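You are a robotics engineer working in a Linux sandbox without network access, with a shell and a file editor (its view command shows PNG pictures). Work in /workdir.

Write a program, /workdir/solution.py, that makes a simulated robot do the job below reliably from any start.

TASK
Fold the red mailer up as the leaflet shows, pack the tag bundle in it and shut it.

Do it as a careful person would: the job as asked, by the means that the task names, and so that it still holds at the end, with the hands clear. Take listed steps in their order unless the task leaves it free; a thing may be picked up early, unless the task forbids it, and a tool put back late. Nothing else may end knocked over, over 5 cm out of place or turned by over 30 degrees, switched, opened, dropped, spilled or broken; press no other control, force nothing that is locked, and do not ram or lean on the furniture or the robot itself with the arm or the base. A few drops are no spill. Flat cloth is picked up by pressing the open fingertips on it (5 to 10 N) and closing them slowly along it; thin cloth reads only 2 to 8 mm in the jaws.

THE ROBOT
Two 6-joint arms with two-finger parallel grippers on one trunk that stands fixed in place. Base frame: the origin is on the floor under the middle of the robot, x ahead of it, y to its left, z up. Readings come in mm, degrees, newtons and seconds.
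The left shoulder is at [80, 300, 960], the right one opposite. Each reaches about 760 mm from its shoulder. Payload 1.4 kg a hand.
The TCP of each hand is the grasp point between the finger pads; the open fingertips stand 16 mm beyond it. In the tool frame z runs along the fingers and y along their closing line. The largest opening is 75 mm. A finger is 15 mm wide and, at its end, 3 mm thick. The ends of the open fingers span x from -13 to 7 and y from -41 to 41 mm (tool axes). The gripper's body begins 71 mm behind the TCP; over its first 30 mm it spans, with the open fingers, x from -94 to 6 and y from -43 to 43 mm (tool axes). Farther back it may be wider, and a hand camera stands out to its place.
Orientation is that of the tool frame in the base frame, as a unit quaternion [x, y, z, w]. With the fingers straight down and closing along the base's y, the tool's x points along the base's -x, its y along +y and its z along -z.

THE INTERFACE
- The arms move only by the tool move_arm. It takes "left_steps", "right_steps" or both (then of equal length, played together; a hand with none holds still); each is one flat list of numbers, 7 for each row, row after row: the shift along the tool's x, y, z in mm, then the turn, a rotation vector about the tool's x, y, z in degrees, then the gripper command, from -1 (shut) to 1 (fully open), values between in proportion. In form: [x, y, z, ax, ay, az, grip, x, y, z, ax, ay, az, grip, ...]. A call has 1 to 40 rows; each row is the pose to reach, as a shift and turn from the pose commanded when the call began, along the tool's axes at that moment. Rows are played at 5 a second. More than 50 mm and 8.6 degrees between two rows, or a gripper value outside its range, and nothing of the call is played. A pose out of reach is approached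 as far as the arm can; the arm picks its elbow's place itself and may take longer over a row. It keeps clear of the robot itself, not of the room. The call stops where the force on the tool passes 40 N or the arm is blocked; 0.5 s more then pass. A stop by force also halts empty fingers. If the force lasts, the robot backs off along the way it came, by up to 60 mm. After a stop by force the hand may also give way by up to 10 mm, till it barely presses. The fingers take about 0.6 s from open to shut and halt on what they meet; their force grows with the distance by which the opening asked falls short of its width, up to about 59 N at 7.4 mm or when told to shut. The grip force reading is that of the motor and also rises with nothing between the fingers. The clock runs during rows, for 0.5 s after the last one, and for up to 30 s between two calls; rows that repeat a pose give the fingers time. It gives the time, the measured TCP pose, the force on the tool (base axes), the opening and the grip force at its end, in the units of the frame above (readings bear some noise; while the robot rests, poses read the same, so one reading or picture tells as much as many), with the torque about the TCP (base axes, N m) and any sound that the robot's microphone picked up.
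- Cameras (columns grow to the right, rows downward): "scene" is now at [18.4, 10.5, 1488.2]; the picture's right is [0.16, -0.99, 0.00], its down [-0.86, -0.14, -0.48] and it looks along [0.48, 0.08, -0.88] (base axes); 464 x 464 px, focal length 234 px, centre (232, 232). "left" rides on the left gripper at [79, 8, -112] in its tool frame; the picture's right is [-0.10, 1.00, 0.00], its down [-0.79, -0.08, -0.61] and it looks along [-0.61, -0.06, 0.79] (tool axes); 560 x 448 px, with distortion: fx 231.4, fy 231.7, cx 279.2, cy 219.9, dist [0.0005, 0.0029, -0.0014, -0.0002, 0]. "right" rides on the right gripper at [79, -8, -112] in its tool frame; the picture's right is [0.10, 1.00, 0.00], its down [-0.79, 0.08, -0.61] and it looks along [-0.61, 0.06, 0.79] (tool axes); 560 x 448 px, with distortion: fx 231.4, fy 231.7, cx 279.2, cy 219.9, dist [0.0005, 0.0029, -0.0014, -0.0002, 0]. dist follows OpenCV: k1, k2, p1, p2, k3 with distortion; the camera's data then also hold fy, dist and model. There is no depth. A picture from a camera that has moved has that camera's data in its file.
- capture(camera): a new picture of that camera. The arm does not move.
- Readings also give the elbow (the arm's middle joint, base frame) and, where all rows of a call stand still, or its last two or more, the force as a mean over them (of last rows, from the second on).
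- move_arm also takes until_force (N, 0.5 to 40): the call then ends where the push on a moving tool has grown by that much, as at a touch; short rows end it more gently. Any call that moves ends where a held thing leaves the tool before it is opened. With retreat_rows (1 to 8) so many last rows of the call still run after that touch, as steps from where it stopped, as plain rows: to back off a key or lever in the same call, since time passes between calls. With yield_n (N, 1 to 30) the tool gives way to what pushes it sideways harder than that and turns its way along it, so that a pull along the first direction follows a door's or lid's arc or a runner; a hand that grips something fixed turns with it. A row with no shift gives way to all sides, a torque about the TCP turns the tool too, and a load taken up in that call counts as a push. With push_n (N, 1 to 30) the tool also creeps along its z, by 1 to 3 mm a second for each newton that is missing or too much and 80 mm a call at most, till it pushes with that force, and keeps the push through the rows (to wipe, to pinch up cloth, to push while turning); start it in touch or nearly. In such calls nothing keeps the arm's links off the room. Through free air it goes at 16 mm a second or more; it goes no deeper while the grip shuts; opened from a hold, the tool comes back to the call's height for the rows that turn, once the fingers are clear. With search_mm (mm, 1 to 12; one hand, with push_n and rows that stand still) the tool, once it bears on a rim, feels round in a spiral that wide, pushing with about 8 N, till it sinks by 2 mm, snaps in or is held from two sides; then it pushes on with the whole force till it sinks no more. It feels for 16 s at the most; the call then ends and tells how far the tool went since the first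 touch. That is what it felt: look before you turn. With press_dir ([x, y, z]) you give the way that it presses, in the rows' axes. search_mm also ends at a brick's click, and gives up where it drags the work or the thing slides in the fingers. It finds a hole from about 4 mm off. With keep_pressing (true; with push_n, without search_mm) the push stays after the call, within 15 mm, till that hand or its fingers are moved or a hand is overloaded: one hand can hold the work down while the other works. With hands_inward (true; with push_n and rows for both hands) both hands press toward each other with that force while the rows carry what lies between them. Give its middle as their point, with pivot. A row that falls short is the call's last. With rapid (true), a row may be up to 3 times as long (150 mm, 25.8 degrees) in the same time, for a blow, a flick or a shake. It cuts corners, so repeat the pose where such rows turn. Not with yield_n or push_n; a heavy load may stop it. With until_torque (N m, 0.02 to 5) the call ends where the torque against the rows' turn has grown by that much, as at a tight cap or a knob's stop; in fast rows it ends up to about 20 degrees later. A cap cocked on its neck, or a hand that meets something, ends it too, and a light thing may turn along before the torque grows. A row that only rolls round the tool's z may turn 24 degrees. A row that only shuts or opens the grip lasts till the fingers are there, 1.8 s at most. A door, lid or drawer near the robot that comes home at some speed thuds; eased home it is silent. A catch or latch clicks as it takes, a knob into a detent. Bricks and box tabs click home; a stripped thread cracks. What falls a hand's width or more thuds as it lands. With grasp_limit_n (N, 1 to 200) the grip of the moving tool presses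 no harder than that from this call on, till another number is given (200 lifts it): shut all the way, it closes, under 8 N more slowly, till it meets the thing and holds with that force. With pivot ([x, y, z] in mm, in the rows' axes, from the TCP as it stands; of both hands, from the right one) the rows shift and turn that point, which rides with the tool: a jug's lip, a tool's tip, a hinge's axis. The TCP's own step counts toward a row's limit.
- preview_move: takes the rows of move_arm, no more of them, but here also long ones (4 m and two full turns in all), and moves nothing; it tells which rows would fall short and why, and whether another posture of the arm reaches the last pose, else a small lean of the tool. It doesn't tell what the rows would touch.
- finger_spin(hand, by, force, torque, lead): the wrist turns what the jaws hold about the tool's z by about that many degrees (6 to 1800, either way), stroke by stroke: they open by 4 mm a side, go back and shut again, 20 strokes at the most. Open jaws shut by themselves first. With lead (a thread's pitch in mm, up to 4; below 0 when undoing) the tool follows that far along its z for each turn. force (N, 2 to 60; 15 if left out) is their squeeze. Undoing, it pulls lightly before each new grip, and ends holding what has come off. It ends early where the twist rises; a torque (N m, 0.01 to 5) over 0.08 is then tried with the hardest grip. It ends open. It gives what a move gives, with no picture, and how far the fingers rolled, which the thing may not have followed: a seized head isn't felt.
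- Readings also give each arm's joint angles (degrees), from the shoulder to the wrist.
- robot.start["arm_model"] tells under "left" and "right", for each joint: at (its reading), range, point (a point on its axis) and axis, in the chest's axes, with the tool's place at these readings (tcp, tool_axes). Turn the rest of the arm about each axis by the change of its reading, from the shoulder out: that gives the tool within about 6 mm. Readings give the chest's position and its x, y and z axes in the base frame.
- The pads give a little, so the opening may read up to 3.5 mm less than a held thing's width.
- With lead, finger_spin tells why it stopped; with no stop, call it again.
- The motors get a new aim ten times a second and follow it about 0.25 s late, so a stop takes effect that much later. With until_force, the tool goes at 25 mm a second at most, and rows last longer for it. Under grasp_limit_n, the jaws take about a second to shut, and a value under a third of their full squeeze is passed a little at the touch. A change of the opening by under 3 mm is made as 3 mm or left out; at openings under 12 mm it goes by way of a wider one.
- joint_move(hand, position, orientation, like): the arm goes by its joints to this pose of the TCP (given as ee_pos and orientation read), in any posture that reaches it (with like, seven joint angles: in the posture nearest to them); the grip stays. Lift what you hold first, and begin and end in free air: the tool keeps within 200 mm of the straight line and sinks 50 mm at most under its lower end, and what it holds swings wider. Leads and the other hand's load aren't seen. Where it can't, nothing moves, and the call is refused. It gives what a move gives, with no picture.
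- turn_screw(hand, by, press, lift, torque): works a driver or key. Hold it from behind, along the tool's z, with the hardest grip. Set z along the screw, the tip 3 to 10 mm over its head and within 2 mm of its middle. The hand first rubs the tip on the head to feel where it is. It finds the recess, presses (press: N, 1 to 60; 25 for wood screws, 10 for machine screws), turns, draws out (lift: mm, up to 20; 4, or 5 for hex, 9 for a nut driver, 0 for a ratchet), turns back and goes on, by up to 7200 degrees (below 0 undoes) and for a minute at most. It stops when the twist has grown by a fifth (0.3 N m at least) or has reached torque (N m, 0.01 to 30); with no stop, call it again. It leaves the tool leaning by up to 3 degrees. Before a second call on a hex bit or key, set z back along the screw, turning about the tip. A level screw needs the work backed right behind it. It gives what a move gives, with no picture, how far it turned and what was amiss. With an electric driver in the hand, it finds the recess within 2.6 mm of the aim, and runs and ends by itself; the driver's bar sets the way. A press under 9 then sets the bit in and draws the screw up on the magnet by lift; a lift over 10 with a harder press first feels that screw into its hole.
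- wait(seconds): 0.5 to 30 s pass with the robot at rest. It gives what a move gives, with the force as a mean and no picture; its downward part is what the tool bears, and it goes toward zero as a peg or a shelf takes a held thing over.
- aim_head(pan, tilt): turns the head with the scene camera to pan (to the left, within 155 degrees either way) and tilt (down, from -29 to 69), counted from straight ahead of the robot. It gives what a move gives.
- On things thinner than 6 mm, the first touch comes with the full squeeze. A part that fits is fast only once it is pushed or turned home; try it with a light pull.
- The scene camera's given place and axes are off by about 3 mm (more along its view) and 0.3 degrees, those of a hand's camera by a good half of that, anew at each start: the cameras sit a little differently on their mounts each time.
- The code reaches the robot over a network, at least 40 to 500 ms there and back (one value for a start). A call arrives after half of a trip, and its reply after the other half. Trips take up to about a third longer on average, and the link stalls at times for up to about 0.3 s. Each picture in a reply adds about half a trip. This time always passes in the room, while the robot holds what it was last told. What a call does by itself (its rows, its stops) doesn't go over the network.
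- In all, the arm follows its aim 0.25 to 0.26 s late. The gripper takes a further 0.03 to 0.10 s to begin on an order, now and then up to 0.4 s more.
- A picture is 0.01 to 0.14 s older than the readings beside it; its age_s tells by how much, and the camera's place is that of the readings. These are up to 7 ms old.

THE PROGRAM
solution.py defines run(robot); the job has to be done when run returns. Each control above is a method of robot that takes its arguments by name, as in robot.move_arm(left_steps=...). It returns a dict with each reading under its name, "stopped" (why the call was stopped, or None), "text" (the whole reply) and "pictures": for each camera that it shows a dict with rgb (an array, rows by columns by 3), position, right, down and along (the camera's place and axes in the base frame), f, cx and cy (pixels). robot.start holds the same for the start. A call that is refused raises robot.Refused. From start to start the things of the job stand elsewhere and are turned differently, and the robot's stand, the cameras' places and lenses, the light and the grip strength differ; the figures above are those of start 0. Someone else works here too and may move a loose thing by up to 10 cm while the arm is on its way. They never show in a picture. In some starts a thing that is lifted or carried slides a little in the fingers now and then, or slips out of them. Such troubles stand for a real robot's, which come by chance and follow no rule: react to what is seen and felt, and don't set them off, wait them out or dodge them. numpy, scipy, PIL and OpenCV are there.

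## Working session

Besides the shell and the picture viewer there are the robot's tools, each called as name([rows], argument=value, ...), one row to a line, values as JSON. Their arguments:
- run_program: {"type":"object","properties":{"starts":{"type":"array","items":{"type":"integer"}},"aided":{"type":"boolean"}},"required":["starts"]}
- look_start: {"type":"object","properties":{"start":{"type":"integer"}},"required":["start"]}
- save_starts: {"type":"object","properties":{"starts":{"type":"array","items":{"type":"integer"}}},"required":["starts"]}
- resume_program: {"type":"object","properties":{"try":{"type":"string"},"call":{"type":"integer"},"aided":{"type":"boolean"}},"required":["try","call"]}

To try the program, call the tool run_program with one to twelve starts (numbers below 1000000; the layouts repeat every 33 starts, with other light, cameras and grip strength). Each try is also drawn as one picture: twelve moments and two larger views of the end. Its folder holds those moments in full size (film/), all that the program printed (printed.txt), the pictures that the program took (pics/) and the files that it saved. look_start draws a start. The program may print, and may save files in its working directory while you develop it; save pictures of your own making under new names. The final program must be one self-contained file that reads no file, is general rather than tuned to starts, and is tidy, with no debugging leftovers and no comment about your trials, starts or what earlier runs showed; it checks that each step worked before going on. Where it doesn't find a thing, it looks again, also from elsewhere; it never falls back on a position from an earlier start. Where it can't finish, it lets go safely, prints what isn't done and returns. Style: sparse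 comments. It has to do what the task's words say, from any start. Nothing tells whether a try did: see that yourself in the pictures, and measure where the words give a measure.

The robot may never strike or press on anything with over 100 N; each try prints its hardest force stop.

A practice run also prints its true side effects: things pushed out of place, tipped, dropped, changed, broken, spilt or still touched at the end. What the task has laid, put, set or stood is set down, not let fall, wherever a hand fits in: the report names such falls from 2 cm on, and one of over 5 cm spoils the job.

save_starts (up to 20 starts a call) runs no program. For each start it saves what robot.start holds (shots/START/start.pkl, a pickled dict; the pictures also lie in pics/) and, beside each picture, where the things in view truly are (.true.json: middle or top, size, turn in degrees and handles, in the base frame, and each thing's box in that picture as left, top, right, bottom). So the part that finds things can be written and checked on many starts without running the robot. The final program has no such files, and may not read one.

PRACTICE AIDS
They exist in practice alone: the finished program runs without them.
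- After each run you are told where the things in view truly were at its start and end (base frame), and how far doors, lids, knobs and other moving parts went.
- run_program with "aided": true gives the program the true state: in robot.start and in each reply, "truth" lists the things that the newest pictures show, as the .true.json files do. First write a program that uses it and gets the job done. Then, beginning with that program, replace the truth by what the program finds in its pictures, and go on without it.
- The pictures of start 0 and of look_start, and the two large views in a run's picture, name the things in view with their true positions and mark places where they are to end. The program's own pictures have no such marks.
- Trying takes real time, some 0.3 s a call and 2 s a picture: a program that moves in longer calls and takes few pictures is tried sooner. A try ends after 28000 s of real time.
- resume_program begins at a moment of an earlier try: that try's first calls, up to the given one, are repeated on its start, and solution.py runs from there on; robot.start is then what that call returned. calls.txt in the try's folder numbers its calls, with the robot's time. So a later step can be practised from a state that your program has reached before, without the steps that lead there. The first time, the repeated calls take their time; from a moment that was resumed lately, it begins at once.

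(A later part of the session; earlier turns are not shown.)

run_program(starts=[4,6,7,9,10,13,14,17], aided=true)

```text
start 4: the program ran to its end; ended at 777 s after 420 calls; force stops 0; side effects: none; picture: runs/094_start4/film.png
truly, at the start (base frame, mm): red mailer middle [420.0, 75.0, 741.0], turned 64.0 degrees; tag bundle middle [427.0, -107.0, 751.0], turned -152.0 degrees; red mailer inside top [416.0, 77.0, 742.0], turned 64.0 degrees; red mailer right lid wing middle [335.0, 217.0, 741.0], turned to 0.0 degrees (shut 90.0, open 0.0); red mailer right back ear middle [403.0, 193.0, 741.0], turned to 0.0 degrees (shut 90.0, open 0.0); red mailer lid middle [296.0, 137.0, 741.0], turned to -0.0 degrees (shut 90.0, open 0.0); red mailer back wall middle [357.0, 106.0, 741.0], turned to -0.0 degrees (shut 90.0, open 0.0); red mailer tuck flap middle [238.0, 166.0, 741.0], turned to -0.0 degrees (shut 90.0, open 0.0); red mailer right outer wall middle [466.0, 169.0, 741.0], turned to -0.0 degrees (shut 90.0, open 0.0); red mailer right wall top middle [478.0, 192.0, 741.0], turned to -0.0 degrees (shut 90.0, open 0.0); red mailer right inner wall middle [489.0, 215.0, 741.0], turned to -0.0 degrees (shut 90.0, open 0.0); red mailer left lid wing middle [255.0, 57.0, 741.0], turned to 0.0 degrees (shut 90.0, open 0.0); red mailer left back ear middle [316.0, 18.0, 741.0], turned to 0.0 degrees (shut 90.0, open 0.0); red mailer right front ear middle [524.0, 133.0, 741.0], turned to -0.0 degrees (shut 90.0, open 0.0); red mailer front wall middle [482.0, 45.0, 741.0], turned to 0.0 degrees (shut 90.0, open 0.0); red mailer left outer wall middle [373.0, -18.0, 741.0], turned to -0.0 degrees (shut 90.0, open 0.0)
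truly, at the end (base frame, mm): red mailer middle [407.0, 73.0, 741.0], turned -86.0 degrees; tag bundle middle [406.0, 77.0, 753.0], turned -86.0 degrees; red mailer inside top [411.0, 74.0, 742.0], turned -86.0 degrees; red mailer left wall top middle [401.0, 152.0, 788.0], turned to 92.4 degrees (shut 90.0, open 0.0); red mailer left front ear middle [374.0, 149.0, 763.0], turned to 89.4 degrees (shut 90.0, open 0.0); red mailer left outer wall middle [400.0, 154.0, 765.0], turned to 89.4 degrees (shut 90.0, open 0.0); red mailer left inner wall middle [401.0, 149.0, 765.0], turned to 86.7 degrees (shut 90.0, open 0.0); red mailer left lid wing middle [400.0, 146.0, 769.0], turned to 88.7 degrees (shut 90.0, open 0.0)
truly, parts that move: red mailer right lid wing turns from 90 (shut) to 0 (open) degrees: 0 at the start, -0.3 to 152.6 on the way, 88.6 at the end; red mailer right back ear turns from 90 (shut) to 0 (open) degrees: 0 at the start, -2.7 to 90.3 on the way, 90 at the end; red mailer lid turns from 90 (shut) to 0 (open) degrees: -0 at the start, -43.9 to 91.3 on the way, 91.3 at the end; red mailer back wall turns from 90 (shut) to 0 (open) degrees: -0 at the start, -0 to 139.4 on the way, 91.3 at the end; red mailer tuck flap turns from 90 (shut) to 0 (open) degrees: -0 at the start, -0 to 120.6 on the way, 88.1 at the end; red mailer right outer wall turns from 90 (shut) to 0 (open) degrees: -0 at the start, -3.7 to 90.6 on the way, 89.5 at the end; red mailer right wall top turns from 90 (shut) to 0 (open) degrees: -0 at the start, -0 to 102.8 on the way, 95.8 at the end; red mailer right inner wall turns from 90 (shut) to 0 (open) degrees: -0 at the start, -0 to 109 on the way, 83.3 at the end

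start 6: the program ran to its end; ended at 847 s after 405 calls; force stops 0; side effects: none; picture: runs/094_start6/film.png
truly, at the start (base frame, mm): red mailer middle [513.0, 269.0, 741.0], turned 49.0 degrees; tag bundle middle [513.0, 0.0, 751.0], turned -33.0 degrees; red mailer inside top [510.0, 271.0, 742.0], turned 49.0 degrees; red mailer left lid wing middle [349.0, 294.0, 741.0], turned to 0.0 degrees (shut 90.0, open 0.0); red mailer left back ear middle [397.0, 240.0, 741.0], turned to 0.0 degrees (shut 90.0, open 0.0); red mailer tuck flap middle [361.0, 403.0, 741.0], turned to -0.0 degrees (shut 90.0, open 0.0); red mailer lid middle [410.0, 360.0, 741.0], turned to -0.0 degrees (shut 90.0, open 0.0); red mailer left inner wall middle [410.0, 152.0, 741.0], turned to 0.0 degrees (shut 90.0, open 0.0); red mailer left wall top middle [427.0, 171.0, 741.0], turned to -0.0 degrees (shut 90.0, open 0.0); red mailer left outer wall middle [444.0, 191.0, 741.0], turned to -0.0 degrees (shut 90.0, open 0.0); red mailer back wall middle [461.0, 315.0, 741.0], turned to -0.0 degrees (shut 90.0, open 0.0); red mailer right lid wing middle [468.0, 428.0, 741.0], turned to 0.0 degrees (shut 90.0, open 0.0); red mailer left front ear middle [499.0, 151.0, 741.0], turned to -0.0 degrees (shut 90.0, open 0.0); red mailer right back ear middle [527.0, 387.0, 741.0], turned to 0.0 degrees (shut 90.0, open 0.0); red mailer front wall middle [565.0, 223.0, 741.0], turned to 0.0 degrees (shut 90.0, open 0.0); red mailer right outer wall middle [582.0, 347.0, 741.0], turned to -0.0 degrees (shut 90.0, open 0.0)
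truly, at the end (base frame, mm): red mailer middle [438.0, 184.0, 741.0], turned -79.0 degrees; tag bundle middle [452.0, 189.0, 753.0], turned 100.0 degrees; red mailer inside top [442.0, 185.0, 742.0], turned -79.0 degrees; red mailer left lid wing middle [435.0, 260.0, 823.0], turned to 82.2 degrees (shut 90.0, open 0.0); red mailer left wall top middle [422.0, 262.0, 788.0], turned to 95.7 degrees (shut 90.0, open 0.0); red mailer left front ear middle [396.0, 256.0, 763.0], turned to 89.4 degrees (shut 90.0, open 0.0); red mailer left outer wall middle [422.0, 264.0, 765.0], turned to 89.4 degrees (shut 90.0, open 0.0); red mailer left inner wall middle [423.0, 259.0, 765.0], turned to 83.4 degrees (shut 90.0, open 0.0); red mailer tuck flap middle [427.0, 182.0, 869.0], turned to 67.8 degrees (shut 90.0, open 0.0); red mailer lid middle [465.0, 190.0, 829.0], turned to 25.1 degrees (shut 90.0, open 0.0); red mailer front wall middle [392.0, 175.0, 764.0], turned to 89.5 degrees (shut 90.0, open 0.0); red mailer back wall middle [483.0, 193.0, 765.0], turned to 89.4 degrees (shut 90.0, open 0.0); red mailer right lid wing middle [464.0, 112.0, 823.0], turned to 79.6 degrees (shut 90.0, open 0.0)
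truly, parts that move: red mailer left lid wing turns from 90 (shut) to 0 (open) degrees: 0 at the start, 0 to 148.4 on the way, 82.2 at the end; red mailer left back ear turns from 90 (shut) to 0 (open) degrees: 0 at the start, -3.9 to 90.4 on the way, 89.4 at the end; red mailer tuck flap turns from 90 (shut) to 0 (open) degrees: -0 at the start, -0 to 132.4 on the way, 67.8 at the end; red mailer lid turns from 90 (shut) to 0 (open) degrees: -0 at the start, -44.7 to 46 on the way, 25.1 at the end; red mailer left inner wall turns from 90 (shut) to 0 (open) degrees: 0 at the start, 0 to 108.9 on the way, 83.4 at the end; red mailer left wall top turns from 90 (shut) to 0 (open) degrees: -0 at the start, -0 to 103.2 on the way, 95.7 at the end; red mailer left outer wall turns from 90 (shut) to 0 (open) degrees: -0 at the start, -0.1 to 90.6 on the way, 89.4 at the end; red mailer back wall turns from 90 (shut) to 0 (open) degrees: -0 at the start, -0 to 140.3 on the way, 89.4 at the end

start 7: the program ran to its end; ended at 790 s after 347 calls; force stops 1, the hardest at 44 N; side effects: none; picture: runs/094_start7/film.png
truly, at the start (base frame, mm): red mailer middle [412.0, -82.0, 741.0], turned -98.0 degrees; tag bundle middle [615.0, -256.0, 751.0], turned 4.0 degrees; red mailer inside top [416.0, -83.0, 742.0], turned -98.0 degrees; red mailer right inner wall middle [391.0, -236.0, 741.0], turned to 0.0 degrees (shut 90.0, open 0.0); red mailer left front ear middle [359.0, 24.0, 741.0], turned to -0.0 degrees (shut 90.0, open 0.0); red mailer right wall top middle [394.0, -211.0, 741.0], turned to -0.0 degrees (shut 90.0, open 0.0); red mailer right outer wall middle [398.0, -186.0, 741.0], turned to -0.0 degrees (shut 90.0, open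 0.0); red mailer right front ear middle [332.0, -169.0, 741.0], turned to -0.0 degrees (shut 90.0, open 0.0); red mailer front wall middle [344.0, -72.0, 741.0], turned to 0.0 degrees (shut 90.0, open 0.0); red mailer right back ear middle [466.0, -188.0, 741.0], turned to 0.0 degrees (shut 90.0, open 0.0); red mailer left outer wall middle [427.0, 21.0, 741.0], turned to -0.0 degrees (shut 90.0, open 0.0); red mailer left wall top middle [431.0, 47.0, 741.0], turned to -0.0 degrees (shut 90.0, open 0.0); red mailer left inner wall middle [434.0, 72.0, 741.0], turned to 0.0 degrees (shut 90.0, open 0.0); red mailer right lid wing middle [538.0, -190.0, 741.0], turned to 0.0 degrees (shut 90.0, open 0.0); red mailer left back ear middle [493.0, 5.0, 741.0], turned to 0.0 degrees (shut 90.0, open 0.0); red mailer back wall middle [481.0, -92.0, 741.0], turned to -0.0 degrees (shut 90.0, open 0.0)
truly, at the end (base frame, mm): red mailer middle [412.0, 69.0, 741.0], turned -91.0 degrees; tag bundle middle [701.0, -134.0, 751.0], turned -10.0 degrees; red mailer inside top [416.0, 69.0, 742.0], turned -91.0 degrees; red mailer left wall top middle [414.0, 173.0, 785.0], turned to 37.9 degrees (shut 90.0, open 0.0); red mailer left front ear middle [377.0, 150.0, 769.0], turned to 84.5 degrees (shut 90.0, open 0.0); red mailer left inner wall middle [414.0, 149.0, 790.0], turned to 73.8 degrees (shut 90.0, open 0.0); red mailer left outer wall middle [414.0, 162.0, 762.0], turned to 61.1 degrees (shut 90.0, open 0.0); red mailer left lid wing middle [507.0, 157.0, 820.0], turned to 0.0 degrees (shut 90.0, open 0.0); red mailer left back ear middle [450.0, 149.0, 769.0], turned to 84.6 degrees (shut 90.0, open 0.0)
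truly, parts that move: red mailer right inner wall turns from 90 (shut) to 0 (open) degrees: 0 at the start, 0 to 124.1 on the way, 73.5 at the end; red mailer left front ear turns from 90 (shut) to 0 (open) degrees: -0 at the start, -1.2 to 134.1 on the way, 84.5 at the end; red mailer right wall top turns from 90 (shut) to 0 (open) degrees: -0 at the start, -0 to 71.9 on the way, 37.7 at the end; red mailer right outer wall turns from 90 (shut) to 0 (open) degrees: -0 at the start, -2.7 to 91 on the way, 52.1 at the end; red mailer right front ear turns from 90 (shut) to 0 (open) degrees: -0 at the start, -1.2 to 109 on the way, 88 at the end; red mailer front wall turns from 90 (shut) to 0 (open) degrees: 0 at the start, 0 to 88 on the way, 67.1 at the end; red mailer right back ear turns from 90 (shut) to 0 (open) degrees: 0 at the start, -4.6 to 108.6 on the way, 90.6 at the end; red mailer left outer wall turns from 90 (shut) to 0 (open) degrees: -0 at the start, -0.2 to 108.6 on the way, 61.1 at the end

start 9: the program ran to its end; ended at 606 s after 363 calls; force stops 0; side effects: none; picture: runs/094_start9/film.png
truly, at the start (base frame, mm): red mailer middle [395.0, 89.0, 741.0], turned -124.0 degrees; tag bundle middle [511.0, -142.0, 751.0], turned -107.0 degrees; red mailer inside top [398.0, 86.0, 742.0], turned -124.0 degrees; red mailer front wall middle [338.0, 127.0, 741.0], turned to 0.0 degrees (shut 90.0, open 0.0); red mailer right front ear middle [284.0, 46.0, 741.0], turned to -0.0 degrees (shut 90.0, open 0.0); red mailer left front ear middle [394.0, 208.0, 741.0], turned to -0.0 degrees (shut 90.0, open 0.0); red mailer right outer wall middle [336.0, 2.0, 741.0], turned to -0.0 degrees (shut 90.0, open 0.0);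 red mailer left outer wall middle [454.0, 175.0, 741.0], turned to -0.0 degrees (shut 90.0, open 0.0); red mailer right wall top middle [322.0, -19.0, 741.0], turned to -0.0 degrees (shut 90.0, open 0.0); red mailer left wall top middle [468.0, 196.0, 741.0], turned to -0.0 degrees (shut 90.0, open 0.0); red mailer back wall middle [453.0, 50.0, 741.0], turned to -0.0 degrees (shut 90.0, open 0.0); red mailer right inner wall middle [308.0, -40.0, 741.0], turned to 0.0 degrees (shut 90.0, open 0.0); red mailer left inner wall middle [482.0, 217.0, 741.0], turned to 0.0 degrees (shut 90.0, open 0.0); red mailer right back ear middle [396.0, -30.0, 741.0], turned to 0.0 degrees (shut 90.0, open 0.0); red mailer left back ear middle [506.0, 131.0, 741.0], turned to 0.0 degrees (shut 90.0, open 0.0); red mailer lid middle [509.0, 11.0, 741.0], turned to -0.0 degrees (shut 90.0, open 0.0)
truly, at the end (base frame, mm): red mailer middle [403.0, 86.0, 741.0], turned -93.0 degrees; tag bundle middle [544.0, -181.0, 751.0], turned -89.0 degrees; red mailer inside top [407.0, 86.0, 742.0], turned -93.0 degrees; red mailer left inner wall middle [410.0, 241.0, 742.0], turned to -0.0 degrees (shut 90.0, open 0.0); red mailer left wall top middle [409.0, 216.0, 742.0], turned to 0.2 degrees (shut 90.0, open 0.0); red mailer left front ear middle [371.0, 165.0, 768.0], turned to 92.7 degrees (shut 90.0, open 0.0); red mailer left outer wall middle [408.0, 190.0, 741.0], turned to 1.0 degrees (shut 90.0, open 0.0)
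truly, parts that move: red mailer front wall turns from 90 (shut) to 0 (open) degrees: 0 at the start, 0 to 92.1 on the way, 69 at the end; red mailer right front ear turns from 90 (shut) to 0 (open) degrees: -0 at the start, -1.1 to 96.4 on the way, 87.4 at the end; red mailer left front ear turns from 90 (shut) to 0 (open) degrees: -0 at the start, -1.1 to 110.5 on the way, 92.7 at the end; red mailer right outer wall turns from 90 (shut) to 0 (open) degrees: -0 at the start, -5.8 to 91.3 on the way, 18 at the end; red mailer left outer wall turns from 90 (shut) to 0 (open) degrees: -0 at the start, -0 to 13 on the way, 1 at the end; red mailer right wall top turns from 90 (shut) to 0 (open) degrees: -0 at the start, -0 to 88.1 on the way, 50 at the end; red mailer left wall top turns from 90 (shut) to 0 (open) degrees: -0 at the start, -0 to 0.2 on the way, 0.2 at the end; red mailer back wall turns from 90 (shut) to 0 (open) degrees: -0 at the start, -0 to 139.3 on the way, 58.6 at the end

start 10: the program ran to its end; ended at 1256 s after 591 calls; force stops 0; side effects: none; picture: runs/094_start10/film.png
truly, at the start (base frame, mm): red mailer middle [424.0, 51.0, 741.0], turned -104.0 degrees; tag bundle middle [559.0, -182.0, 751.0], turned 149.0 degrees; red mailer inside top [427.0, 50.0, 742.0], turned -104.0 degrees; red mailer front wall middle [356.0, 68.0, 741.0], turned to 0.0 degrees (shut 90.0, open 0.0); red mailer right inner wall middle [386.0, -99.0, 741.0], turned to 0.0 degrees (shut 90.0, open 0.0); red mailer left front ear middle [381.0, 163.0, 741.0], turned to -0.0 degrees (shut 90.0, open 0.0); red mailer right wall top middle [392.0, -75.0, 741.0], turned to -0.0 degrees (shut 90.0, open 0.0); red mailer right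 outer wall middle [398.0, -50.0, 741.0], turned to -0.0 degrees (shut 90.0, open 0.0); red mailer right front ear middle [334.0, -27.0, 741.0], turned to -0.0 degrees (shut 90.0, open 0.0); red mailer left outer wall middle [449.0, 153.0, 741.0], turned to -0.0 degrees (shut 90.0, open 0.0); red mailer right back ear middle [466.0, -60.0, 741.0], turned to 0.0 degrees (shut 90.0, open 0.0); red mailer left wall top middle [455.0, 178.0, 741.0], turned to -0.0 degrees (shut 90.0, open 0.0); red mailer left inner wall middle [461.0, 202.0, 741.0], turned to 0.0 degrees (shut 90.0, open 0.0); red mailer back wall middle [491.0, 35.0, 741.0], turned to -0.0 degrees (shut 90.0, open 0.0); red mailer left back ear middle [513.0, 130.0, 741.0], turned to 0.0 degrees (shut 90.0, open 0.0); red mailer right lid wing middle [537.0, -69.0, 741.0], turned to 0.0 degrees (shut 90.0, open 0.0)
truly, at the end (base frame, mm): red mailer middle [357.0, 98.0, 741.0], turned -93.0 degrees; tag bundle middle [366.0, 94.0, 753.0], turned -93.0 degrees; red mailer inside top [361.0, 98.0, 742.0], turned -93.0 degrees; red mailer left inner wall middle [364.0, 219.0, 776.0], turned to 71.8 degrees (shut 90.0, open 0.0); red mailer left front ear middle [326.0, 182.0, 768.0], turned to 79.8 degrees (shut 90.0, open 0.0); red mailer left outer wall middle [363.0, 202.0, 747.0], turned to 13.6 degrees (shut 90.0, open 0.0); red mailer left back ear middle [407.0, 174.0, 770.0], turned to 88.6 degrees (shut 90.0, open 0.0); red mailer left lid wing middle [479.0, 181.0, 800.0], turned to 0.0 degrees (shut 90.0, open 0.0)
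truly, parts that move: red mailer front wall turns from 90 (shut) to 0 (open) degrees: 0 at the start, 0 to 92.5 on the way, 68.9 at the end; red mailer right inner wall turns from 90 (shut) to 0 (open) degrees: 0 at the start, 0 to 122.3 on the way, 70.7 at the end; red mailer left front ear turns from 90 (shut) to 0 (open) degrees: -0 at the start, -1.1 to 123.3 on the way, 79.8 at the end; red mailer right wall top turns from 90 (shut) to 0 (open) degrees: -0 at the start, -0 to 76.5 on the way, 38.1 at the end; red mailer right outer wall turns from 90 (shut) to 0 (open) degrees: -0 at the start, -4.4 to 90.5 on the way, 51.2 at the end; red mailer right front ear turns from 90 (shut) to 0 (open) degrees: -0 at the start, -1.1 to 119.3 on the way, 88.4 at the end; red mailer left outer wall turns from 90 (shut) to 0 (open) degrees: -0 at the start, -0.1 to 100.3 on the way, 13.6 at the end; red mailer right back ear turns from 90 (shut) to 0 (open) degrees: 0 at the start, -4 to 120 on the way, 87.9 at the end

start 13: the program ran to its end; ended at 698 s after 387 calls; force stops 0; side effects: none; picture: runs/094_start13/film.png
truly, at the start (base frame, mm): red mailer middle [482.0, 44.0, 741.0], turned -93.0 degrees; tag bundle middle [500.0, -129.0, 753.0], turned -62.0 degrees; red mailer inside top [486.0, 44.0, 742.0], turned -93.0 degrees; red mailer left front ear middle [419.0, 145.0, 741.0], turned to -0.0 degrees (shut 90.0, open 0.0); red mailer right front ear middle [409.0, -50.0, 741.0], turned to -0.0 degrees (shut 90.0, open 0.0); red mailer right inner wall middle [474.0, -111.0, 741.0], turned to 0.0 degrees (shut 90.0, open 0.0); red mailer left outer wall middle [487.0, 149.0, 741.0], turned to -0.0 degrees (shut 90.0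, open 0.0); red mailer left wall top middle [488.0, 174.0, 741.0], turned to -0.0 degrees (shut 90.0, open 0.0); red mailer front wall middle [413.0, 48.0, 741.0], turned to -0.0 degrees (shut 90.0, open 0.0); red mailer left inner wall middle [490.0, 200.0, 741.0], turned to -0.0 degrees (shut 90.0, open 0.0); red mailer right wall top middle [475.0, -86.0, 741.0], turned to -0.0 degrees (shut 90.0, open 0.0); red mailer right outer wall middle [477.0, -60.0, 741.0], turned to -0.0 degrees (shut 90.0, open 0.0); red mailer left back ear middle [554.0, 139.0, 741.0], turned to 0.0 degrees (shut 90.0, open 0.0); red mailer right back ear middle [545.0, -57.0, 741.0], turned to 0.0 degrees (shut 90.0, open 0.0); red mailer back wall middle [551.0, 41.0, 741.0], turned to 0.0 degrees (shut 90.0, open 0.0); red mailer left lid wing middle [626.0, 126.0, 741.0], turned to 0.0 degrees (shut 90.0, open 0.0)
truly, at the end (base frame, mm): red mailer middle [366.0, 73.0, 741.0], turned -84.0 degrees; tag bundle middle [379.0, 89.0, 753.0], turned -83.0 degrees; red mailer inside top [370.0, 73.0, 742.0], turned -84.0 degrees; red mailer left lid wing middle [383.0, 148.0, 832.0], turned to 86.9 degrees (shut 90.0, open 0.0); red mailer left wall top middle [357.0, 151.0, 788.0], turned to 92.5 degrees (shut 90.0, open 0.0); red mailer left front ear middle [331.0, 148.0, 763.0], turned to 89.4 degrees (shut 90.0, open 0.0); red mailer left outer wall middle [357.0, 153.0, 765.0], turned to 89.4 degrees (shut 90.0, open 0.0); red mailer left inner wall middle [357.0, 148.0, 765.0], turned to 86.6 degrees (shut 90.0, open 0.0)
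truly, parts that move: red mailer left front ear turns from 90 (shut) to 0 (open) degrees: -0 at the start, -1.3 to 99.2 on the way, 89.4 at the end; red mailer right front ear turns from 90 (shut) to 0 (open) degrees: -0 at the start, -1.3 to 90.2 on the way, 89.8 at the end; red mailer right inner wall turns from 90 (shut) to 0 (open) degrees: 0 at the start, 0 to 113.7 on the way, 83.3 at the end; red mailer left outer wall turns from 90 (shut) to 0 (open) degrees: -0 at the start, -0.1 to 90.6 on the way, 89.4 at the end; red mailer left wall top turns from 90 (shut) to 0 (open) degrees: -0 at the start, -0 to 101.6 on the way, 92.5 at the end; red mailer front wall turns from 90 (shut) to 0 (open) degrees: -0 at the start, -0 to 89.5 on the way, 89.5 at the end; red mailer left inner wall turns from 90 (shut) to 0 (open) degrees: -0 at the start, -0 to 112.9 on the way, 86.6 at the end; red mailer right wall top turns from 90 (shut) to 0 (open) degrees: -0 at the start, -0.1 to 100.1 on the way, 97.1 at the end

start 14: the program ran to its end; ended at 771 s after 372 calls; force stops 0; side effects: none; picture: runs/094_start14/film.png
truly, at the start (base frame, mm): red mailer middle [459.0, 168.0, 741.0], turned -108.0 degrees; tag bundle middle [534.0, -122.0, 751.0], turned 154.0 degrees; red mailer inside top [463.0, 167.0, 742.0], turned -108.0 degrees; red mailer front wall middle [393.0, 189.0, 741.0], turned to 0.0 degrees (shut 90.0, open 0.0); red mailer right front ear middle [365.0, 95.0, 741.0], turned to -0.0 degrees (shut 90.0, open 0.0); red mailer left front ear middle [424.0, 282.0, 741.0], turned to -0.0 degrees (shut 90.0, open 0.0); red mailer right outer wall middle [428.0, 69.0, 741.0], turned to -0.0 degrees (shut 90.0,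 open 0.0); red mailer left outer wall middle [491.0, 268.0, 741.0], turned to -0.0 degrees (shut 90.0, open 0.0); red mailer right wall top middle [420.0, 44.0, 741.0], turned to -0.0 degrees (shut 90.0, open 0.0); red mailer left wall top middle [499.0, 293.0, 741.0], turned to -0.0 degrees (shut 90.0, open 0.0); red mailer back wall middle [526.0, 147.0, 741.0], turned to -0.0 degrees (shut 90.0, open 0.0); red mailer right inner wall middle [412.0, 20.0, 741.0], turned to 0.0 degrees (shut 90.0, open 0.0); red mailer left inner wall middle [506.0, 316.0, 741.0], turned to 0.0 degrees (shut 90.0, open 0.0); red mailer right back ear middle [494.0, 55.0, 741.0], turned to 0.0 degrees (shut 90.0, open 0.0); red mailer left back ear middle [553.0, 241.0, 741.0], turned to 0.0 degrees (shut 90.0, open 0.0); red mailer lid middle [591.0, 127.0, 741.0], turned to -0.0 degrees (shut 90.0, open 0.0)
truly, at the end (base frame, mm): red mailer middle [414.0, 74.0, 741.0], turned -88.0 degrees; tag bundle middle [415.0, 84.0, 753.0], turned -87.0 degrees; red mailer inside top [418.0, 74.0, 742.0], turned -88.0 degrees; red mailer left wall top middle [411.0, 153.0, 788.0], turned to 92.1 degrees (shut 90.0, open 0.0); red mailer left front ear middle [384.0, 152.0, 763.0], turned to 89.4 degrees (shut 90.0, open 0.0); red mailer left outer wall middle [411.0, 155.0, 765.0], turned to 89.4 degrees (shut 90.0, open 0.0); red mailer left lid wing middle [411.0, 147.0, 769.0], turned to 88.7 degrees (shut 90.0, open 0.0); red mailer left inner wall middle [411.0, 150.0, 765.0], turned to 87.1 degrees (shut 90.0, open 0.0)
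truly, parts that move: red mailer front wall turns from 90 (shut) to 0 (open) degrees: 0 at the start, 0 to 89.5 on the way, 89.1 at the end; red mailer right front ear turns from 90 (shut) to 0 (open) degrees: -0 at the start, -1.3 to 91.5 on the way, 90.2 at the end; red mailer left front ear turns from 90 (shut) to 0 (open) degrees: -0 at the start, -1.3 to 95.3 on the way, 89.4 at the end; red mailer right outer wall turns from 90 (shut) to 0 (open) degrees: -0 at the start, -6.4 to 90.6 on the way, 89.4 at the end; red mailer left outer wall turns from 90 (shut) to 0 (open) degrees: -0 at the start, -0.1 to 90.6 on the way, 89.4 at the end; red mailer right wall top turns from 90 (shut) to 0 (open) degrees: -0 at the start, -0 to 100.7 on the way, 92.5 at the end; red mailer left wall top turns from 90 (shut) to 0 (open) degrees: -0 at the start, -0 to 103.1 on the way, 92.1 at the end; red mailer back wall turns from 90 (shut) to 0 (open) degrees: -0 at the start, -0 to 139.2 on the way, 91.5 at the end

start 17: the program ran to its end; ended at 785 s after 416 calls; force stops 0; side effects: none; picture: runs/094_start17/film.png
truly, at the start (base frame, mm): red mailer middle [478.0, 256.0, 741.0], turned 179.0 degrees; tag bundle middle [576.0, -62.0, 751.0], turned -14.0 degrees; red mailer inside top [478.0, 252.0, 742.0], turned 179.0 degrees; red mailer right inner wall middle [322.0, 258.0, 741.0], turned to -0.0 degrees (shut 90.0, open 0.0); red mailer right wall top middle [348.0, 258.0, 741.0], turned to -0.0 degrees (shut 90.0, open 0.0); red mailer right outer wall middle [373.0, 257.0, 741.0], turned to -0.0 degrees (shut 90.0, open 0.0); red mailer right front ear middle [381.0, 325.0, 741.0], turned to -0.0 degrees (shut 90.0, open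 0.0); red mailer right back ear middle [379.0, 189.0, 741.0], turned to 0.0 degrees (shut 90.0, open 0.0); red mailer front wall middle [479.0, 325.0, 741.0], turned to 0.0 degrees (shut 90.0, open 0.0); red mailer right lid wing middle [386.0, 118.0, 741.0], turned to 0.0 degrees (shut 90.0, open 0.0); red mailer back wall middle [477.0, 186.0, 741.0], turned to -0.0 degrees (shut 90.0, open 0.0); red mailer lid middle [476.0, 118.0, 741.0], turned to -0.0 degrees (shut 90.0, open 0.0); red mailer left front ear middle [577.0, 322.0, 741.0], turned to -0.0 degrees (shut 90.0, open 0.0); red mailer left outer wall middle [582.0, 254.0, 741.0], turned to -0.0 degrees (shut 90.0, open 0.0); red mailer left back ear middle [575.0, 186.0, 741.0], turned to 0.0 degrees (shut 90.0, open 0.0); red mailer tuck flap middle [474.0, 53.0, 741.0], turned to -0.0 degrees (shut 90.0, open 0.0)
truly, at the end (base frame, mm): red mailer middle [407.0, 101.0, 741.0], turned -85.0 degrees; tag bundle middle [407.0, 96.0, 753.0], turned 95.0 degrees; red mailer inside top [411.0, 101.0, 742.0], turned -85.0 degrees; red mailer left wall top middle [400.0, 180.0, 788.0], turned to 92.0 degrees (shut 90.0, open 0.0); red mailer left front ear middle [374.0, 177.0, 763.0], turned to 89.4 degrees (shut 90.0, open 0.0); red mailer left outer wall middle [400.0, 182.0, 765.0], turned to 89.4 degrees (shut 90.0, open 0.0); red mailer left lid wing middle [400.0, 174.0, 769.0], turned to 88.7 degrees (shut 90.0, open 0.0); red mailer left inner wall middle [401.0, 177.0, 765.0], turned to 87.1 degrees (shut 90.0, open 0.0)
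truly, parts that move: red mailer right inner wall turns from 90 (shut) to 0 (open) degrees: -0 at the start, -0 to 110.7 on the way, 83.7 at the end; red mailer right wall top turns from 90 (shut) to 0 (open) degrees: -0 at the start, -0.1 to 103.4 on the way, 95.4 at the end; red mailer right outer wall turns from 90 (shut) to 0 (open) degrees: -0 at the start, -3 to 90.6 on the way, 89.4 at the end; red mailer right front ear turns from 90 (shut) to 0 (open) degrees: -0 at the start, -1.2 to 91.5 on the way, 90.1 at the end; red mailer right back ear turns from 90 (shut) to 0 (open) degrees: 0 at the start, -3.8 to 90.1 on the way, 89.4 at the end; red mailer front wall turns from 90 (shut) to 0 (open) degrees: 0 at the start, 0 to 89.5 on the way, 89.2 at the end; red mailer right lid wing turns from 90 (shut) to 0 (open) degrees: 0 at the start, 0 to 167.8 on the way, 88.7 at the end; red mailer back wall turns from 90 (shut) to 0 (open) degrees: -0 at the start, -0 to 140.1 on the way, 91.4 at the end
```

```bash
cd /workdir; for s in 7 9 10; do echo "#### $s"; sed -n '/== 5/,$p' runs/094_start$s/out.txt | head -24 | cut -c1-200; done
```

```text
#### 7
== 5 right side wall call 201 t=434 cpu=15
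 204 steady sl [410.  76. -89.] e[-0.4 -1.   0. ] 0.96/439 front=57 back=50 lid=-13 Lfe=93 Lbe=91 Ro=0 Rt=-3? Ri=3? Rfe=88 Rbe=91
 208 steady sl [412.  76. -89.] e[ 0.4 -1.4  0.1] 0.97/426 front=78 back=85 lid=-15 Lfe=92/98 Lbe=91/79 Ro=1? Rt=-3? Ri=2? Rfe=86 Rbe=91
 215 lift_side slr [411.  77. -89.] e[ 0.5 -0.8 -0. ] 0.96/551 front=78 back=85 lid=-16 Lfe=92/99 Lbe=81 Ro=-1 Rt=18 Ri=0 Rfe=92 Rbe=91
 244 attempt s [412.  76. -89.] e[-0.3 -1.   0.3] 0.81/290 lid=-34? Lfe=92 Lbe=83
== 6 left side wall call 244 t=523 cpu=16
 247 steady sr [412.  79. -90.] e[-0.7  1.8 -0.3] 0.78/352 back=75/68 lid=-31/-16 Lo=-2 Lt=10? Li=-9? Lfe=104/93 Lbe=87/83 Ro=90/52 Rt=90/38 Ri=90/74
 251 steady sr [410.  77. -90.] e[-2.1  0.1 -0.4] 0.78/322 front=81/68 back=79/68 lid=-39/-16 Lo=-6/1 Lt=18? Li=-13? Lfe=108/93 Lbe=90/83 Ro=88/56 Rt=90/35 Ri=90/82 Rfe=90/98 Rbe=90/97
 258 lift_side slr [412.  77. -90.] e[-0.6  0.5  0.1] 0.80/483 front=82/68 lid=-21? Lo=-1 Lt=25/19 Li=-1 Lfe=107/93 Lbe=86 Ro=87/58 Rt=90/34 Ri=90/83 Rfe=90/105 Rbe=90/105
   ! 261 ['stops so far: 1, the hardest at 44 N', 'stopped in row 6 (left hand): the force on the tool passed its limit at 44 N (the readings are from after the stop); the commanded pose is now the me
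Trouble: the arm stopped: stopped in row 6 (left hand): the force on the tool passed its limit at 44 N (the readings are from after the stop); the commanded pose is now the measured one
    261 take:658 < play:643 < together:680 < go:670 < roll_side:1680 < side:1725 < attempt:1907 [ 35.4 223.1 148.1 122.7  80.6 135.4  31.2  20.3 282.3]
   ! 262 ['stops so far: 1, the hardest at 44 N']
   ! 263 ['stops so far: 1, the hardest at 44 N']
   ! 264 ['stops so far: 1, the hardest at 44 N']
   ! 265 ['stops so far: 1, the hardest at 44 N']
   ! 266 ['stops so far: 1, the hardest at 44 N']
 267 attempt s [410.  74. -90.] e[ 0.3 -0.1  0.3] 0.76/276 lid=-40? Lo=64 Lt=90/37 Li=90/10 Lfe=107/93 Lbe=99/91
   ! 268 ['stops so far: 1, the hardest at 44 N']
 270 steady sr [417.  56. -89.] e[  6.7 -17.8   1.5] 0.54/244 front=90/68 back=85/68 lid=-25/-16 Lo=45? Lt=102/37 Li=102/10 Lfe=107/93 Lbe=75/91 Ro=82/52 Rt=90/37 Ri=90/74
Trouble: the mailer has been moved
    270 confirm:935 < steady:1435 < side:1721 < attempt:1907 [ 18.1 481.5 357.5 356.1 149.6 223.4  74.1  28.6 240.3]
   ! 271 ['stops so far: 1, the hardest at 44 N']
   ! 272 ['stops so far: 1, the hardest at 44 N']
#### 9
== 5 right side wall call 252 t=403 cpu=19
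 255 steady sl [411.  73. -90.] e[-0.4 -0.8  0.1] 0.95/426 front=58 back=48 lid=-4 Lfe=92 Lbe=89 Ro=0 Rt=-1? Ri=2? Rfe=90 Rbe=91
 259 steady sl [419.  74. -85.] e[ 4.7 -2.2  2.4] 0.62/278 front=70 back=72/79 lid=18/-14 Lo=3/10 Lfe=92/88 Lbe=89/81 Lw=0/-7 Ro=14? Rt=-1? Ri=-4? Rfe=90 Rbe=99/91 tilt10
   ! 285 ['left hand out of reach, approached as far as the arm can: row 8 (row 8: joint 4 at its end (1 is at the shoulder); short by 6.0 mm and 0.0 degrees)']
Trouble: the arm stopped: out of reach
    285 take:658 < play:643 < together:680 < go:670 < let_go:843 < release:1443 < side:1729 < attempt:1907 [ 25.6 365.6 195.1 167.7 117.6 149.   31.2  22.1 214.9]
 290 attempt s [ 408.  125. -105.] e[ 1.1 -2.9 -0.1] 0.93/333 lid=-13? Lfe=92 Lbe=92
 293 centre_box sl [ 406.  128. -104.] e[-1.5 -0.6  0.1] 0.85/374 lid=-10 Lfe=92 Lbe=92 Ri=50/2
 299 centre_box s [411.  78. -91.] e[-0.3  1.2 -0.6] 0.93/373 lid=-17? Lfe=92 Lbe=91?
 302 steady sl [411.  77. -90.] e[-0.7 -0.1 -0. ] 0.81/373 lid=-10 Lfe=92 Lbe=91 Ro=51? Rt=57? Ri=57/2
 306 steady sl [410.  77. -90.] e[-0.9 -0.3  0.3] 0.82/369 lid=-11 Lfe=91/103 Lbe=91 Ro=51 Rt=74? Ri=80/2
   ! 317 ['left hand out of reach, approached as far as the arm can: row 8 (row 8: joint 4 at its end (1 is at the shoulder); short by 13.0 mm and 0.0 degrees)']
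Trouble: the arm stopped: out of reach
    317 take:658 < play:643 < together:680 < go:670 < let_go:843 < release:1443 < side:1729 < attempt:1907 [ 26.4 369.5 196.1 166.3  86.8 114.4  31.2  65.  242.3]
 322 attempt s [412.  79. -90.] e[-0.5  1.3 -0. ] 0.97/377 lid=-34? Lfe=91 Lbe=93?
 325 steady sl [410.  77. -89.] e[-2.8 -0.3  0.4] 0.86/393 back=82/67 lid=-39/-9 Lfe=91 Lbe=93/89 Ro=54 Rt=70? Ri=61
 329 steady sl [413.  79. -89.] e[-1.1  1.2  0. ] 0.91/414 back=83/72 lid=-36/-9 Lfe=91/100 Lbe=93 Ro=52 Rt=68/49 Ri=47/64
   ! 334 ['stopped in row 5 (right hand): the held thing left the tool; the commanded pose is now the measured one']
Trouble: the arm stopped: stopped in row 5 (right hand): the held thing left the tool; the commanded pose is now the measured one
    334 take:658 < play:643 < together:680 < go:670 < lock_side:1696 < side:1727 < attempt:1907 [ 26.4 366.8 193.9 165.3  90.6 117.6  31.2  64.7 238.9]
   ! 337 ['left hand out of reach, approached as far as the arm can: row 11 (row 11: joint 4 at its end (1 is at the shoulder); short by 12.0 mm and 0.0 degrees)']
 340 attempt s [412.  82. -90.] e[-0.2 -1.1  0.1] 0.74/289 lid=-48? Lfe=91 Lbe=87? Ro=16? Rt=56? Ri=51?
 343 steady sl [411.  83. -89.] e[-1.7  0.2  0.5] 0.86/416 back=75/58 lid=-38/-8 Lfe=91 Lbe=87 Ro=10/15 Rt=70? Ri=43/65 Rfe=89/72
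 347 steady sl [410.  85. -89.] e[-0.2  1.3  0.3] 0.89/426 back=78/59 lid=-44/-8 Lfe=91/96 Lbe=87/93 Ro=3/15 Rt=82? Ri=33/65 Rfe=89/72
#### 10
== 5 right side wall call 200 t=378 cpu=15
 203 steady sl [411.  75. -90.] e[0.4 0.3 0. ] 0.95/429 front=58 back=49 lid=-16 Lfe=91 Lbe=89 Ro=-0? Rt=-3? Ri=4? Rfe=89 Rbe=88
 207 steady sl [412.  76. -90.] e[-0.2 -0.  -0.1] 0.94/390 front=69 back=92 lid=-16 Lfe=91 Lbe=89 Ro=1 Rt=-4? Ri=4? Rfe=87 Rbe=89
 214 lift_side slr [412.  76. -90.] e[-0.  -0.3 -0.1] 0.95/529 front=69 back=92 lid=-17 Lfe=91 Lbe=98/92 Ro=-0 Rt=20 Ri=5 Rfe=86 Rbe=96/88
 243 attempt s [412.  78. -91.] e[-2.3  2.   0.1] 0.67/249 lid=-48? Lfe=91 Lbe=94?
== 6 left side wall call 243 t=460 cpu=16
 246 steady sr [414.  76. -90.] e[-0.7  0.4  0.3] 0.77/314 back=77/67 lid=-35/-17 Lo=0 Lt=-2? Li=4? Lfe=93 Lbe=90 Ro=90/52 Rt=90/40 Ri=90/73 Rfe=90/79
 250 steady sr [412.  74. -90.] e[-2.8 -1.8  0.1] 0.74/298 front=89/60 back=75/67 lid=-32/-17 Lo=1 Lt=-4? Li=4? Lfe=93 Lbe=89 Ro=91/56 Rt=90/26 Rfe=90/83
 257 lift_side slr [415.  63. -89.] e[0.7 0.7 0.2] 0.82/454 front=90/62 lid=-25/-17 Lo=-1 Lt=5/-0 Li=-5/0 Lfe=95 Lbe=89 Ro=85/72 Rt=90/33 Ri=90/82 Rfe=90/112 Rbe=90/114
 264 lift_side slr [416.  62. -90.] e[1.4 0.4 0.3] 0.87/468 front=90/63 lid=-25? Lo=-0 Lt=2 Li=-1 Lfe=83/91 Lbe=86 Ro=82/72 Rt=90/37 Ri=90/77 Rfe=90/114 Rbe=90/116
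 271 lift_side slr [416.  62. -89.] e[1.3 0.5 0.3] 0.87/468 front=89/63 lid=-25? Lo=-0 Lt=4/-0 Li=-3 Lfe=74/91 Lbe=87 Ro=81/72 Rt=90/39 Ri=90/75 Rfe=90/115 Rbe=90/117
 278 lift_side slr [416.  62. -89.] e[1.5 0.5 0.3] 0.87/462 front=89/64 lid=-26? Lo=-1 Lt=5 Li=2 Lfe=68/91 Lbe=86 Ro=82/72 Rt=90/41 Ri=90/73 Rfe=90/116 Rbe=90/118
 285 lift_side slr [415.  62. -89.] e[1.  0.9 0.3] 0.85/443 front=89/64 lid=-26? Lo=-1 Lt=23 Li=5 Lfe=65/91 Lbe=87 Ro=81/72 Rt=90/42 Ri=90/72 Rfe=90/116 Rbe=90/118
   ! 296 ['right hand out of reach, approached as far as the arm can: row 5 (row 5: the arm would meet the other arm; short by 9.0 mm and 0.0 degrees)']
Trouble: the arm stopped: out of reach
    296 take:658 < play:643 < together:680 < go:670 < let_go:843 < release:1443 < side:1729 < attempt:1907 [ 36.2 205.1 138.2 116.6  87.  143.3  31.2  20.  285.6]
 302 attempt s [414.  60. -89.] e[-0.8 -0.7  0.3] 0.80/306 lid=-31? Lt=50/31 Li=50/73
 305 steady sr [413.  60. -90.] e[-2.4 -1.5 -0.5] 0.72/361 front=79/64 back=79/65 lid=-39/-17 Lo=55? Lt=50? Li=59/73 Lbe=90/83 Ro=89/52 Rt=90/40 Ri=90/72
 309 steady sr [414.  60. -90.] e[-0.8 -0.8  0.3] 0.76/361 front=85/65 back=77/66 lid=-37/-17 Lo=53 Lt=50? Li=59/73 Lbe=90/83 Ro=91/63 Rt=90/39 Ri=90/78 Rfe=90/110 Rbe=90/110
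 323 attempt s [414.  56. -89.] e[ 0.6  0.8 -0. ] 0.67/232 lid=-46? Lo=92/25 Lt=90/31 Li=90/73
== 7 packing the tag bundle call 323 t=601 cpu=20
   324 bundle [ 556. -174.  150.] 0.73 [-1.2  1.3  0.8] ([559.0, -174.0, 751.0], 0)
   326 bundle [ 556. -174.  150.] 0.93 [-1.2  1.3  0.8] ([559.0, -174.0, 751.0], 0)
 331 carry_bundle sr [417.  67. -90.] e[ 3.1 11.3 -1.1] 0.64/287 front=90/65 back=77/65 lid=-36/-17 Lo=92/25 Li=90/73 Lbe=90/82 Ro=91/52 Rt=90/40 Ri=90/70
```

```bash
cd /workdir && for s in 6 13; do echo "#### $s"; sed -n '/== 8/,$p' runs/094_start$s/out.txt | head -44 | cut -c1-170; done; for s in 4 14 17; do echo "#### $s"; grep -c . runs/094_start$s/out.txt; grep -A1 -i 'trouble\|leant' runs/094_start$s/out.txt | cut -c1-170; tail -6 runs/094_start$s/out.txt | cut -c1-170; done
```

```text
#### 6
== 8 right wing call 306 t=624 cpu=25
 309 steady sl [411.  76. -90.] e[ 0.4 -0.3 -0.1] 0.96/402 lid=-20 Rw=-0?
 313 steady sl [411.  76. -90.] e[ 0.6 -0.2 -0.1] 0.91/348 lid=-21 Rw=1?
 323 wing slr [412.  75. -90.] e[ 1.7 -0.1 -0.1] 0.83/674 lid=-9 Rw=66
 330 wing slr [413.  75. -90.] e[ 1.9 -0.6 -0.2] 0.90/538 lid=-8 Rw=79
 334 attempt s [411.  75. -90.] e[ 0.6 -0.1 -0.5] 0.98/319 lid=-8?
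== 9 left wing call 334 t=685 cpu=27
 337 steady sr [412.  77. -90.] e[ 0.9  0.9 -0.1] 0.85/375 lid=-7 Lw=-3?
 341 steady sr [412.  76. -90.] e[ 0.5  0.1 -0.1] 0.93/387 lid=-11 Lw=-2?
 351 wing slr [412.  77. -90.] e[0.5 0.9 0. ] 0.96/612 lid=-9 Lw=67
 358 wing slr [412.  76. -90.] e[0.  0.3 0. ] 0.96/527 lid=-8 Lw=82
 362 attempt s [412.  76. -90.] e[-0.1 -0.2 -0.2] 0.98/312 lid=-8?
== 10 shutting the lid call 362 t=748 cpu=29
 365 steady sr [412.  75. -90.] e[ 0.3 -0.6  0. ] 0.96/407 lid=-9 tuck=1
 369 steady sr [412.  76. -90.] e[ 0.1 -0.2 -0.1] 0.97/404 lid=-10 tuck=3
 376 fold_tuck slr [412.  75. -90.] e[ 0.4 -0.3  0. ] 0.91/412 lid=-4 tuck=45
 387 inspect_lid s [432. 232. -77.] e[12.6  5.6  5.9] 0.62/195 back=81/89 lid=91/20 tuck=88/61 Lo=98/89 Li=90/83
 390 inspect_lid sr [420. 226. -83.] e[ 0.8 -0.4 -0.3] 0.97/680 lid=20 tuck=61 Li=90/83
 392 attempt s [420. 227. -83.] e[ 0.4  0.5 -0.3] 0.98/352 lid=17 tuck=61 Li=90/83
Trouble: no room for the hands
    392 choose:870 < centre_box:1598 < lid:1816 < attempt:1907 [ 45.4 610.9 557.9 497.8  84.1 186.4 103.5 -17.6 241.5]
 393 attempt s [430. 233. -83.] e[9.8 6.1 0.1] 0.68/220 back=77/89 lid=105/20 tuck=55/61 Li=90/83
 396 centre_box sl [425. 217. -82.] e[0.5 2.6 0.2] 0.81/475 back=81/89 lid=114/22 tuck=70 Li=90/83
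Trouble: the mailer has been moved
    396 confirm:935 < centre_box:1601 < lid:1816 < attempt:1907 [ 19.  606.1 550.3 495.3  97.3 212.4  84.1  34.  268.2]
 399 attempt s [446. 213. -80.] e[18.2  7.9  0.7] 0.73/207 lid=109/22 tuck=51/66 Li=90/83
 402 centre_box sl [434. 196. -80.] e[0.4 1.8 0.2] 0.80/452 back=79/89 lid=120/25 tuck=64/68 Li=90/83
Trouble: the mailer has been moved
    402 confirm:935 < centre_box:1601 < lid:1816 < attempt:1907 [ 18.1 595.6 518.5 486.6 108.8 222.5  84.1  34.  253.6]
 405 attempt s [443. 191. -78.] e[6.4 5.6 0.4] 0.92/259 back=81/89 lid=88/25 tuck=43/68 Lo=97/89 Li=90/83
Not done: shutting the lid
== end call 405 t=846 cpu=32
#### 13
== 8 right wing call 284 t=500 cpu=20
 287 steady sl [420.  75. -87.] e[1.1 0.7 0.2] 0.98/351 lid=-18 Lt=90/83 Rw=-0?
 291 steady sl [420.  75. -87.] e[1.4 0.7 0.2] 0.94/325 lid=-18 Rw=-2?
 301 wing slr [420.  73. -87.] e[ 1.9 -0.4  0.1] 0.81/613 lid=-9 Rw=67
 308 wing slr [421.  73. -87.] e[ 2.2 -0.2  0.3] 0.92/519 lid=-9 Rw=75
 315 wing slr [420.  74. -87.] e[2.  0.  0.2] 0.93/522 lid=-9 Rw=76
 322 wing slr [421.  73. -87.] e[ 2.5 -0.6  0. ] 0.93/521 lid=-9 Rw=79
 326 attempt s [420.  74. -87.] e[1.3 0.9 0.2] 0.97/321 lid=-8?
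== 9 left wing call 326 t=571 cpu=23
 329 steady sr [420.  76. -86.] e[1.  2.2 0.5] 0.88/391 lid=-7 Lw=-2?
 333 steady sr [420.  75. -86.] e[0.6 1.2 0.3] 0.86/360 lid=-11 Lw=-3?
 343 wing slr [421.  76. -86.] e[1.5 2.1 0.2] 0.91/593 lid=-9 Lw=66
 350 wing slr [421.  77. -86.] e[1.6 2.6 0.2] 0.88/498 lid=-8 Lw=88
 354 attempt s [421.  76. -86.] e[ 1.2  1.  -0.2] 0.99/312 lid=-7?
== 10 shutting the lid call 354 t=627 cpu=25
 357 steady sr [420.  75. -86.] e[0.1 0.3 0.2] 0.97/424 lid=-7 tuck=1
 361 steady sr [420.  75. -86.] e[0.8 0.5 0.2] 0.95/403 lid=-8 tuck=2
 368 fold_tuck slr [420.  74. -86.] e[ 0.7 -0.5  0. ] 0.95/443 lid=-7 tuck=47
 379 inspect_lid s [402.  77. -83.] e[43.2  5.1  0.3] 0.64/198 lid=91? tuck=88?
 382 inspect_lid sr [362.  71. -84.] e[ 2.7 -0.4 -0.1] 0.96/641 lid=7 tuck=60/80 Rt=90/97 Ri=90/83 Rw=78/62
 384 attempt s [361.  71. -84.] e[ 1.5 -0.2 -0.5] 0.95/304 lid=7? tuck=60?
Trouble: no room for the hands
    384 choose:870 < centre_box:1598 < lid:1816 < attempt:1907 [ 48.4 520.2 428.8 389.4  36.  152.  103.5 -18.2 330.4]
 385 attempt s [361.  71. -84.] e[ 1.4 -0.3 -0.4] 0.95/303 lid=7? tuck=60?
Trouble: no room for the hands
    385 choose:870 < centre_box:1598 < lid:1816 < attempt:1907 [ 48.4 520.2 428.7 389.3  35.9 151.9 103.5 -18.2 330.5]
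 386 attempt s [361.  71. -84.] e[ 1.4 -0.1 -0.4] 0.95/302 lid=7? tuck=60?
Trouble: no room for the hands
    386 choose:870 < centre_box:1598 < lid:1816 < attempt:1907 [ 48.3 520.3 428.8 389.4  35.8 151.9 103.5 -18.2 330.5]
 387 attempt s [361.  71. -84.] e[ 1.4 -0.3 -0.4] 0.95/303 lid=7? tuck=60?
Not done: shutting the lid
== end call 387 t=697 cpu=27
#### 4
97
Trouble: the front wall doesn't lift
    154 front_wall:1576 < attempt:1907 [ 18.6  65.2  36.2  40.2  13.8  75.8  23.9  18.9 236.7]
 404 fold_tuck slr [415.  73. -88.] e[-0.5 -0.3 -0.1] 0.86/428 lid=-6 tuck=51 Ri=90/83
 415 inspect_lid s [408.  74. -85.] e[ 0.8 -0.4  0.2] 0.87/271 lid=91? tuck=88?
 418 inspect_lid sr [408.  73. -86.] e[ 1.3 -1.8 -0.1] 0.89/520 lid=89 tuck=84 Ri=90/83 Rw=79/89
 420 attempt s [407.  74. -85.] e[ 0.3 -0.3  0.2] 0.86/269 
The mailer is packed and shut.
== end call 420 t=777 cpu=29
#### 14
87
 356 fold_tuck slr [417.  76. -89.] e[ 1.  -0.4 -0.1] 0.93/477 lid=-4 tuck=46
 367 inspect_lid s [406.  76. -88.] e[ 1.8 -0.3  0.2] 0.91/284 lid=91? tuck=88?
 370 inspect_lid sr [406.  76. -88.] e[ 0.9 -0.7 -0.3] 0.95/543 lid=89 tuck=85
 372 attempt s [405.  76. -88.] e[ 0.8 -0.4  0.3] 0.91/286 
The mailer is packed and shut.
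== end call 372 t=770 cpu=25
#### 17
95
 400 fold_tuck slr [411. 105. -89.] e[ 0.4 -1.2 -0.2] 0.86/447 lid=-5 tuck=50 Ri=90/84
 411 inspect_lid s [401. 106. -85.] e[ 0.8 -1.1 -0.4] 0.88/272 lid=91? tuck=88?
 414 inspect_lid sr [402. 105. -86.] e[ 1.9 -2.  -0.2] 0.89/514 lid=89 tuck=85 Ri=90/84 Rw=83/89
 416 attempt s [401. 106. -85.] e[-0.1 -1.  -0.4] 0.87/271 
The mailer is packed and shut.
== end call 416 t=784 cpu=29
```

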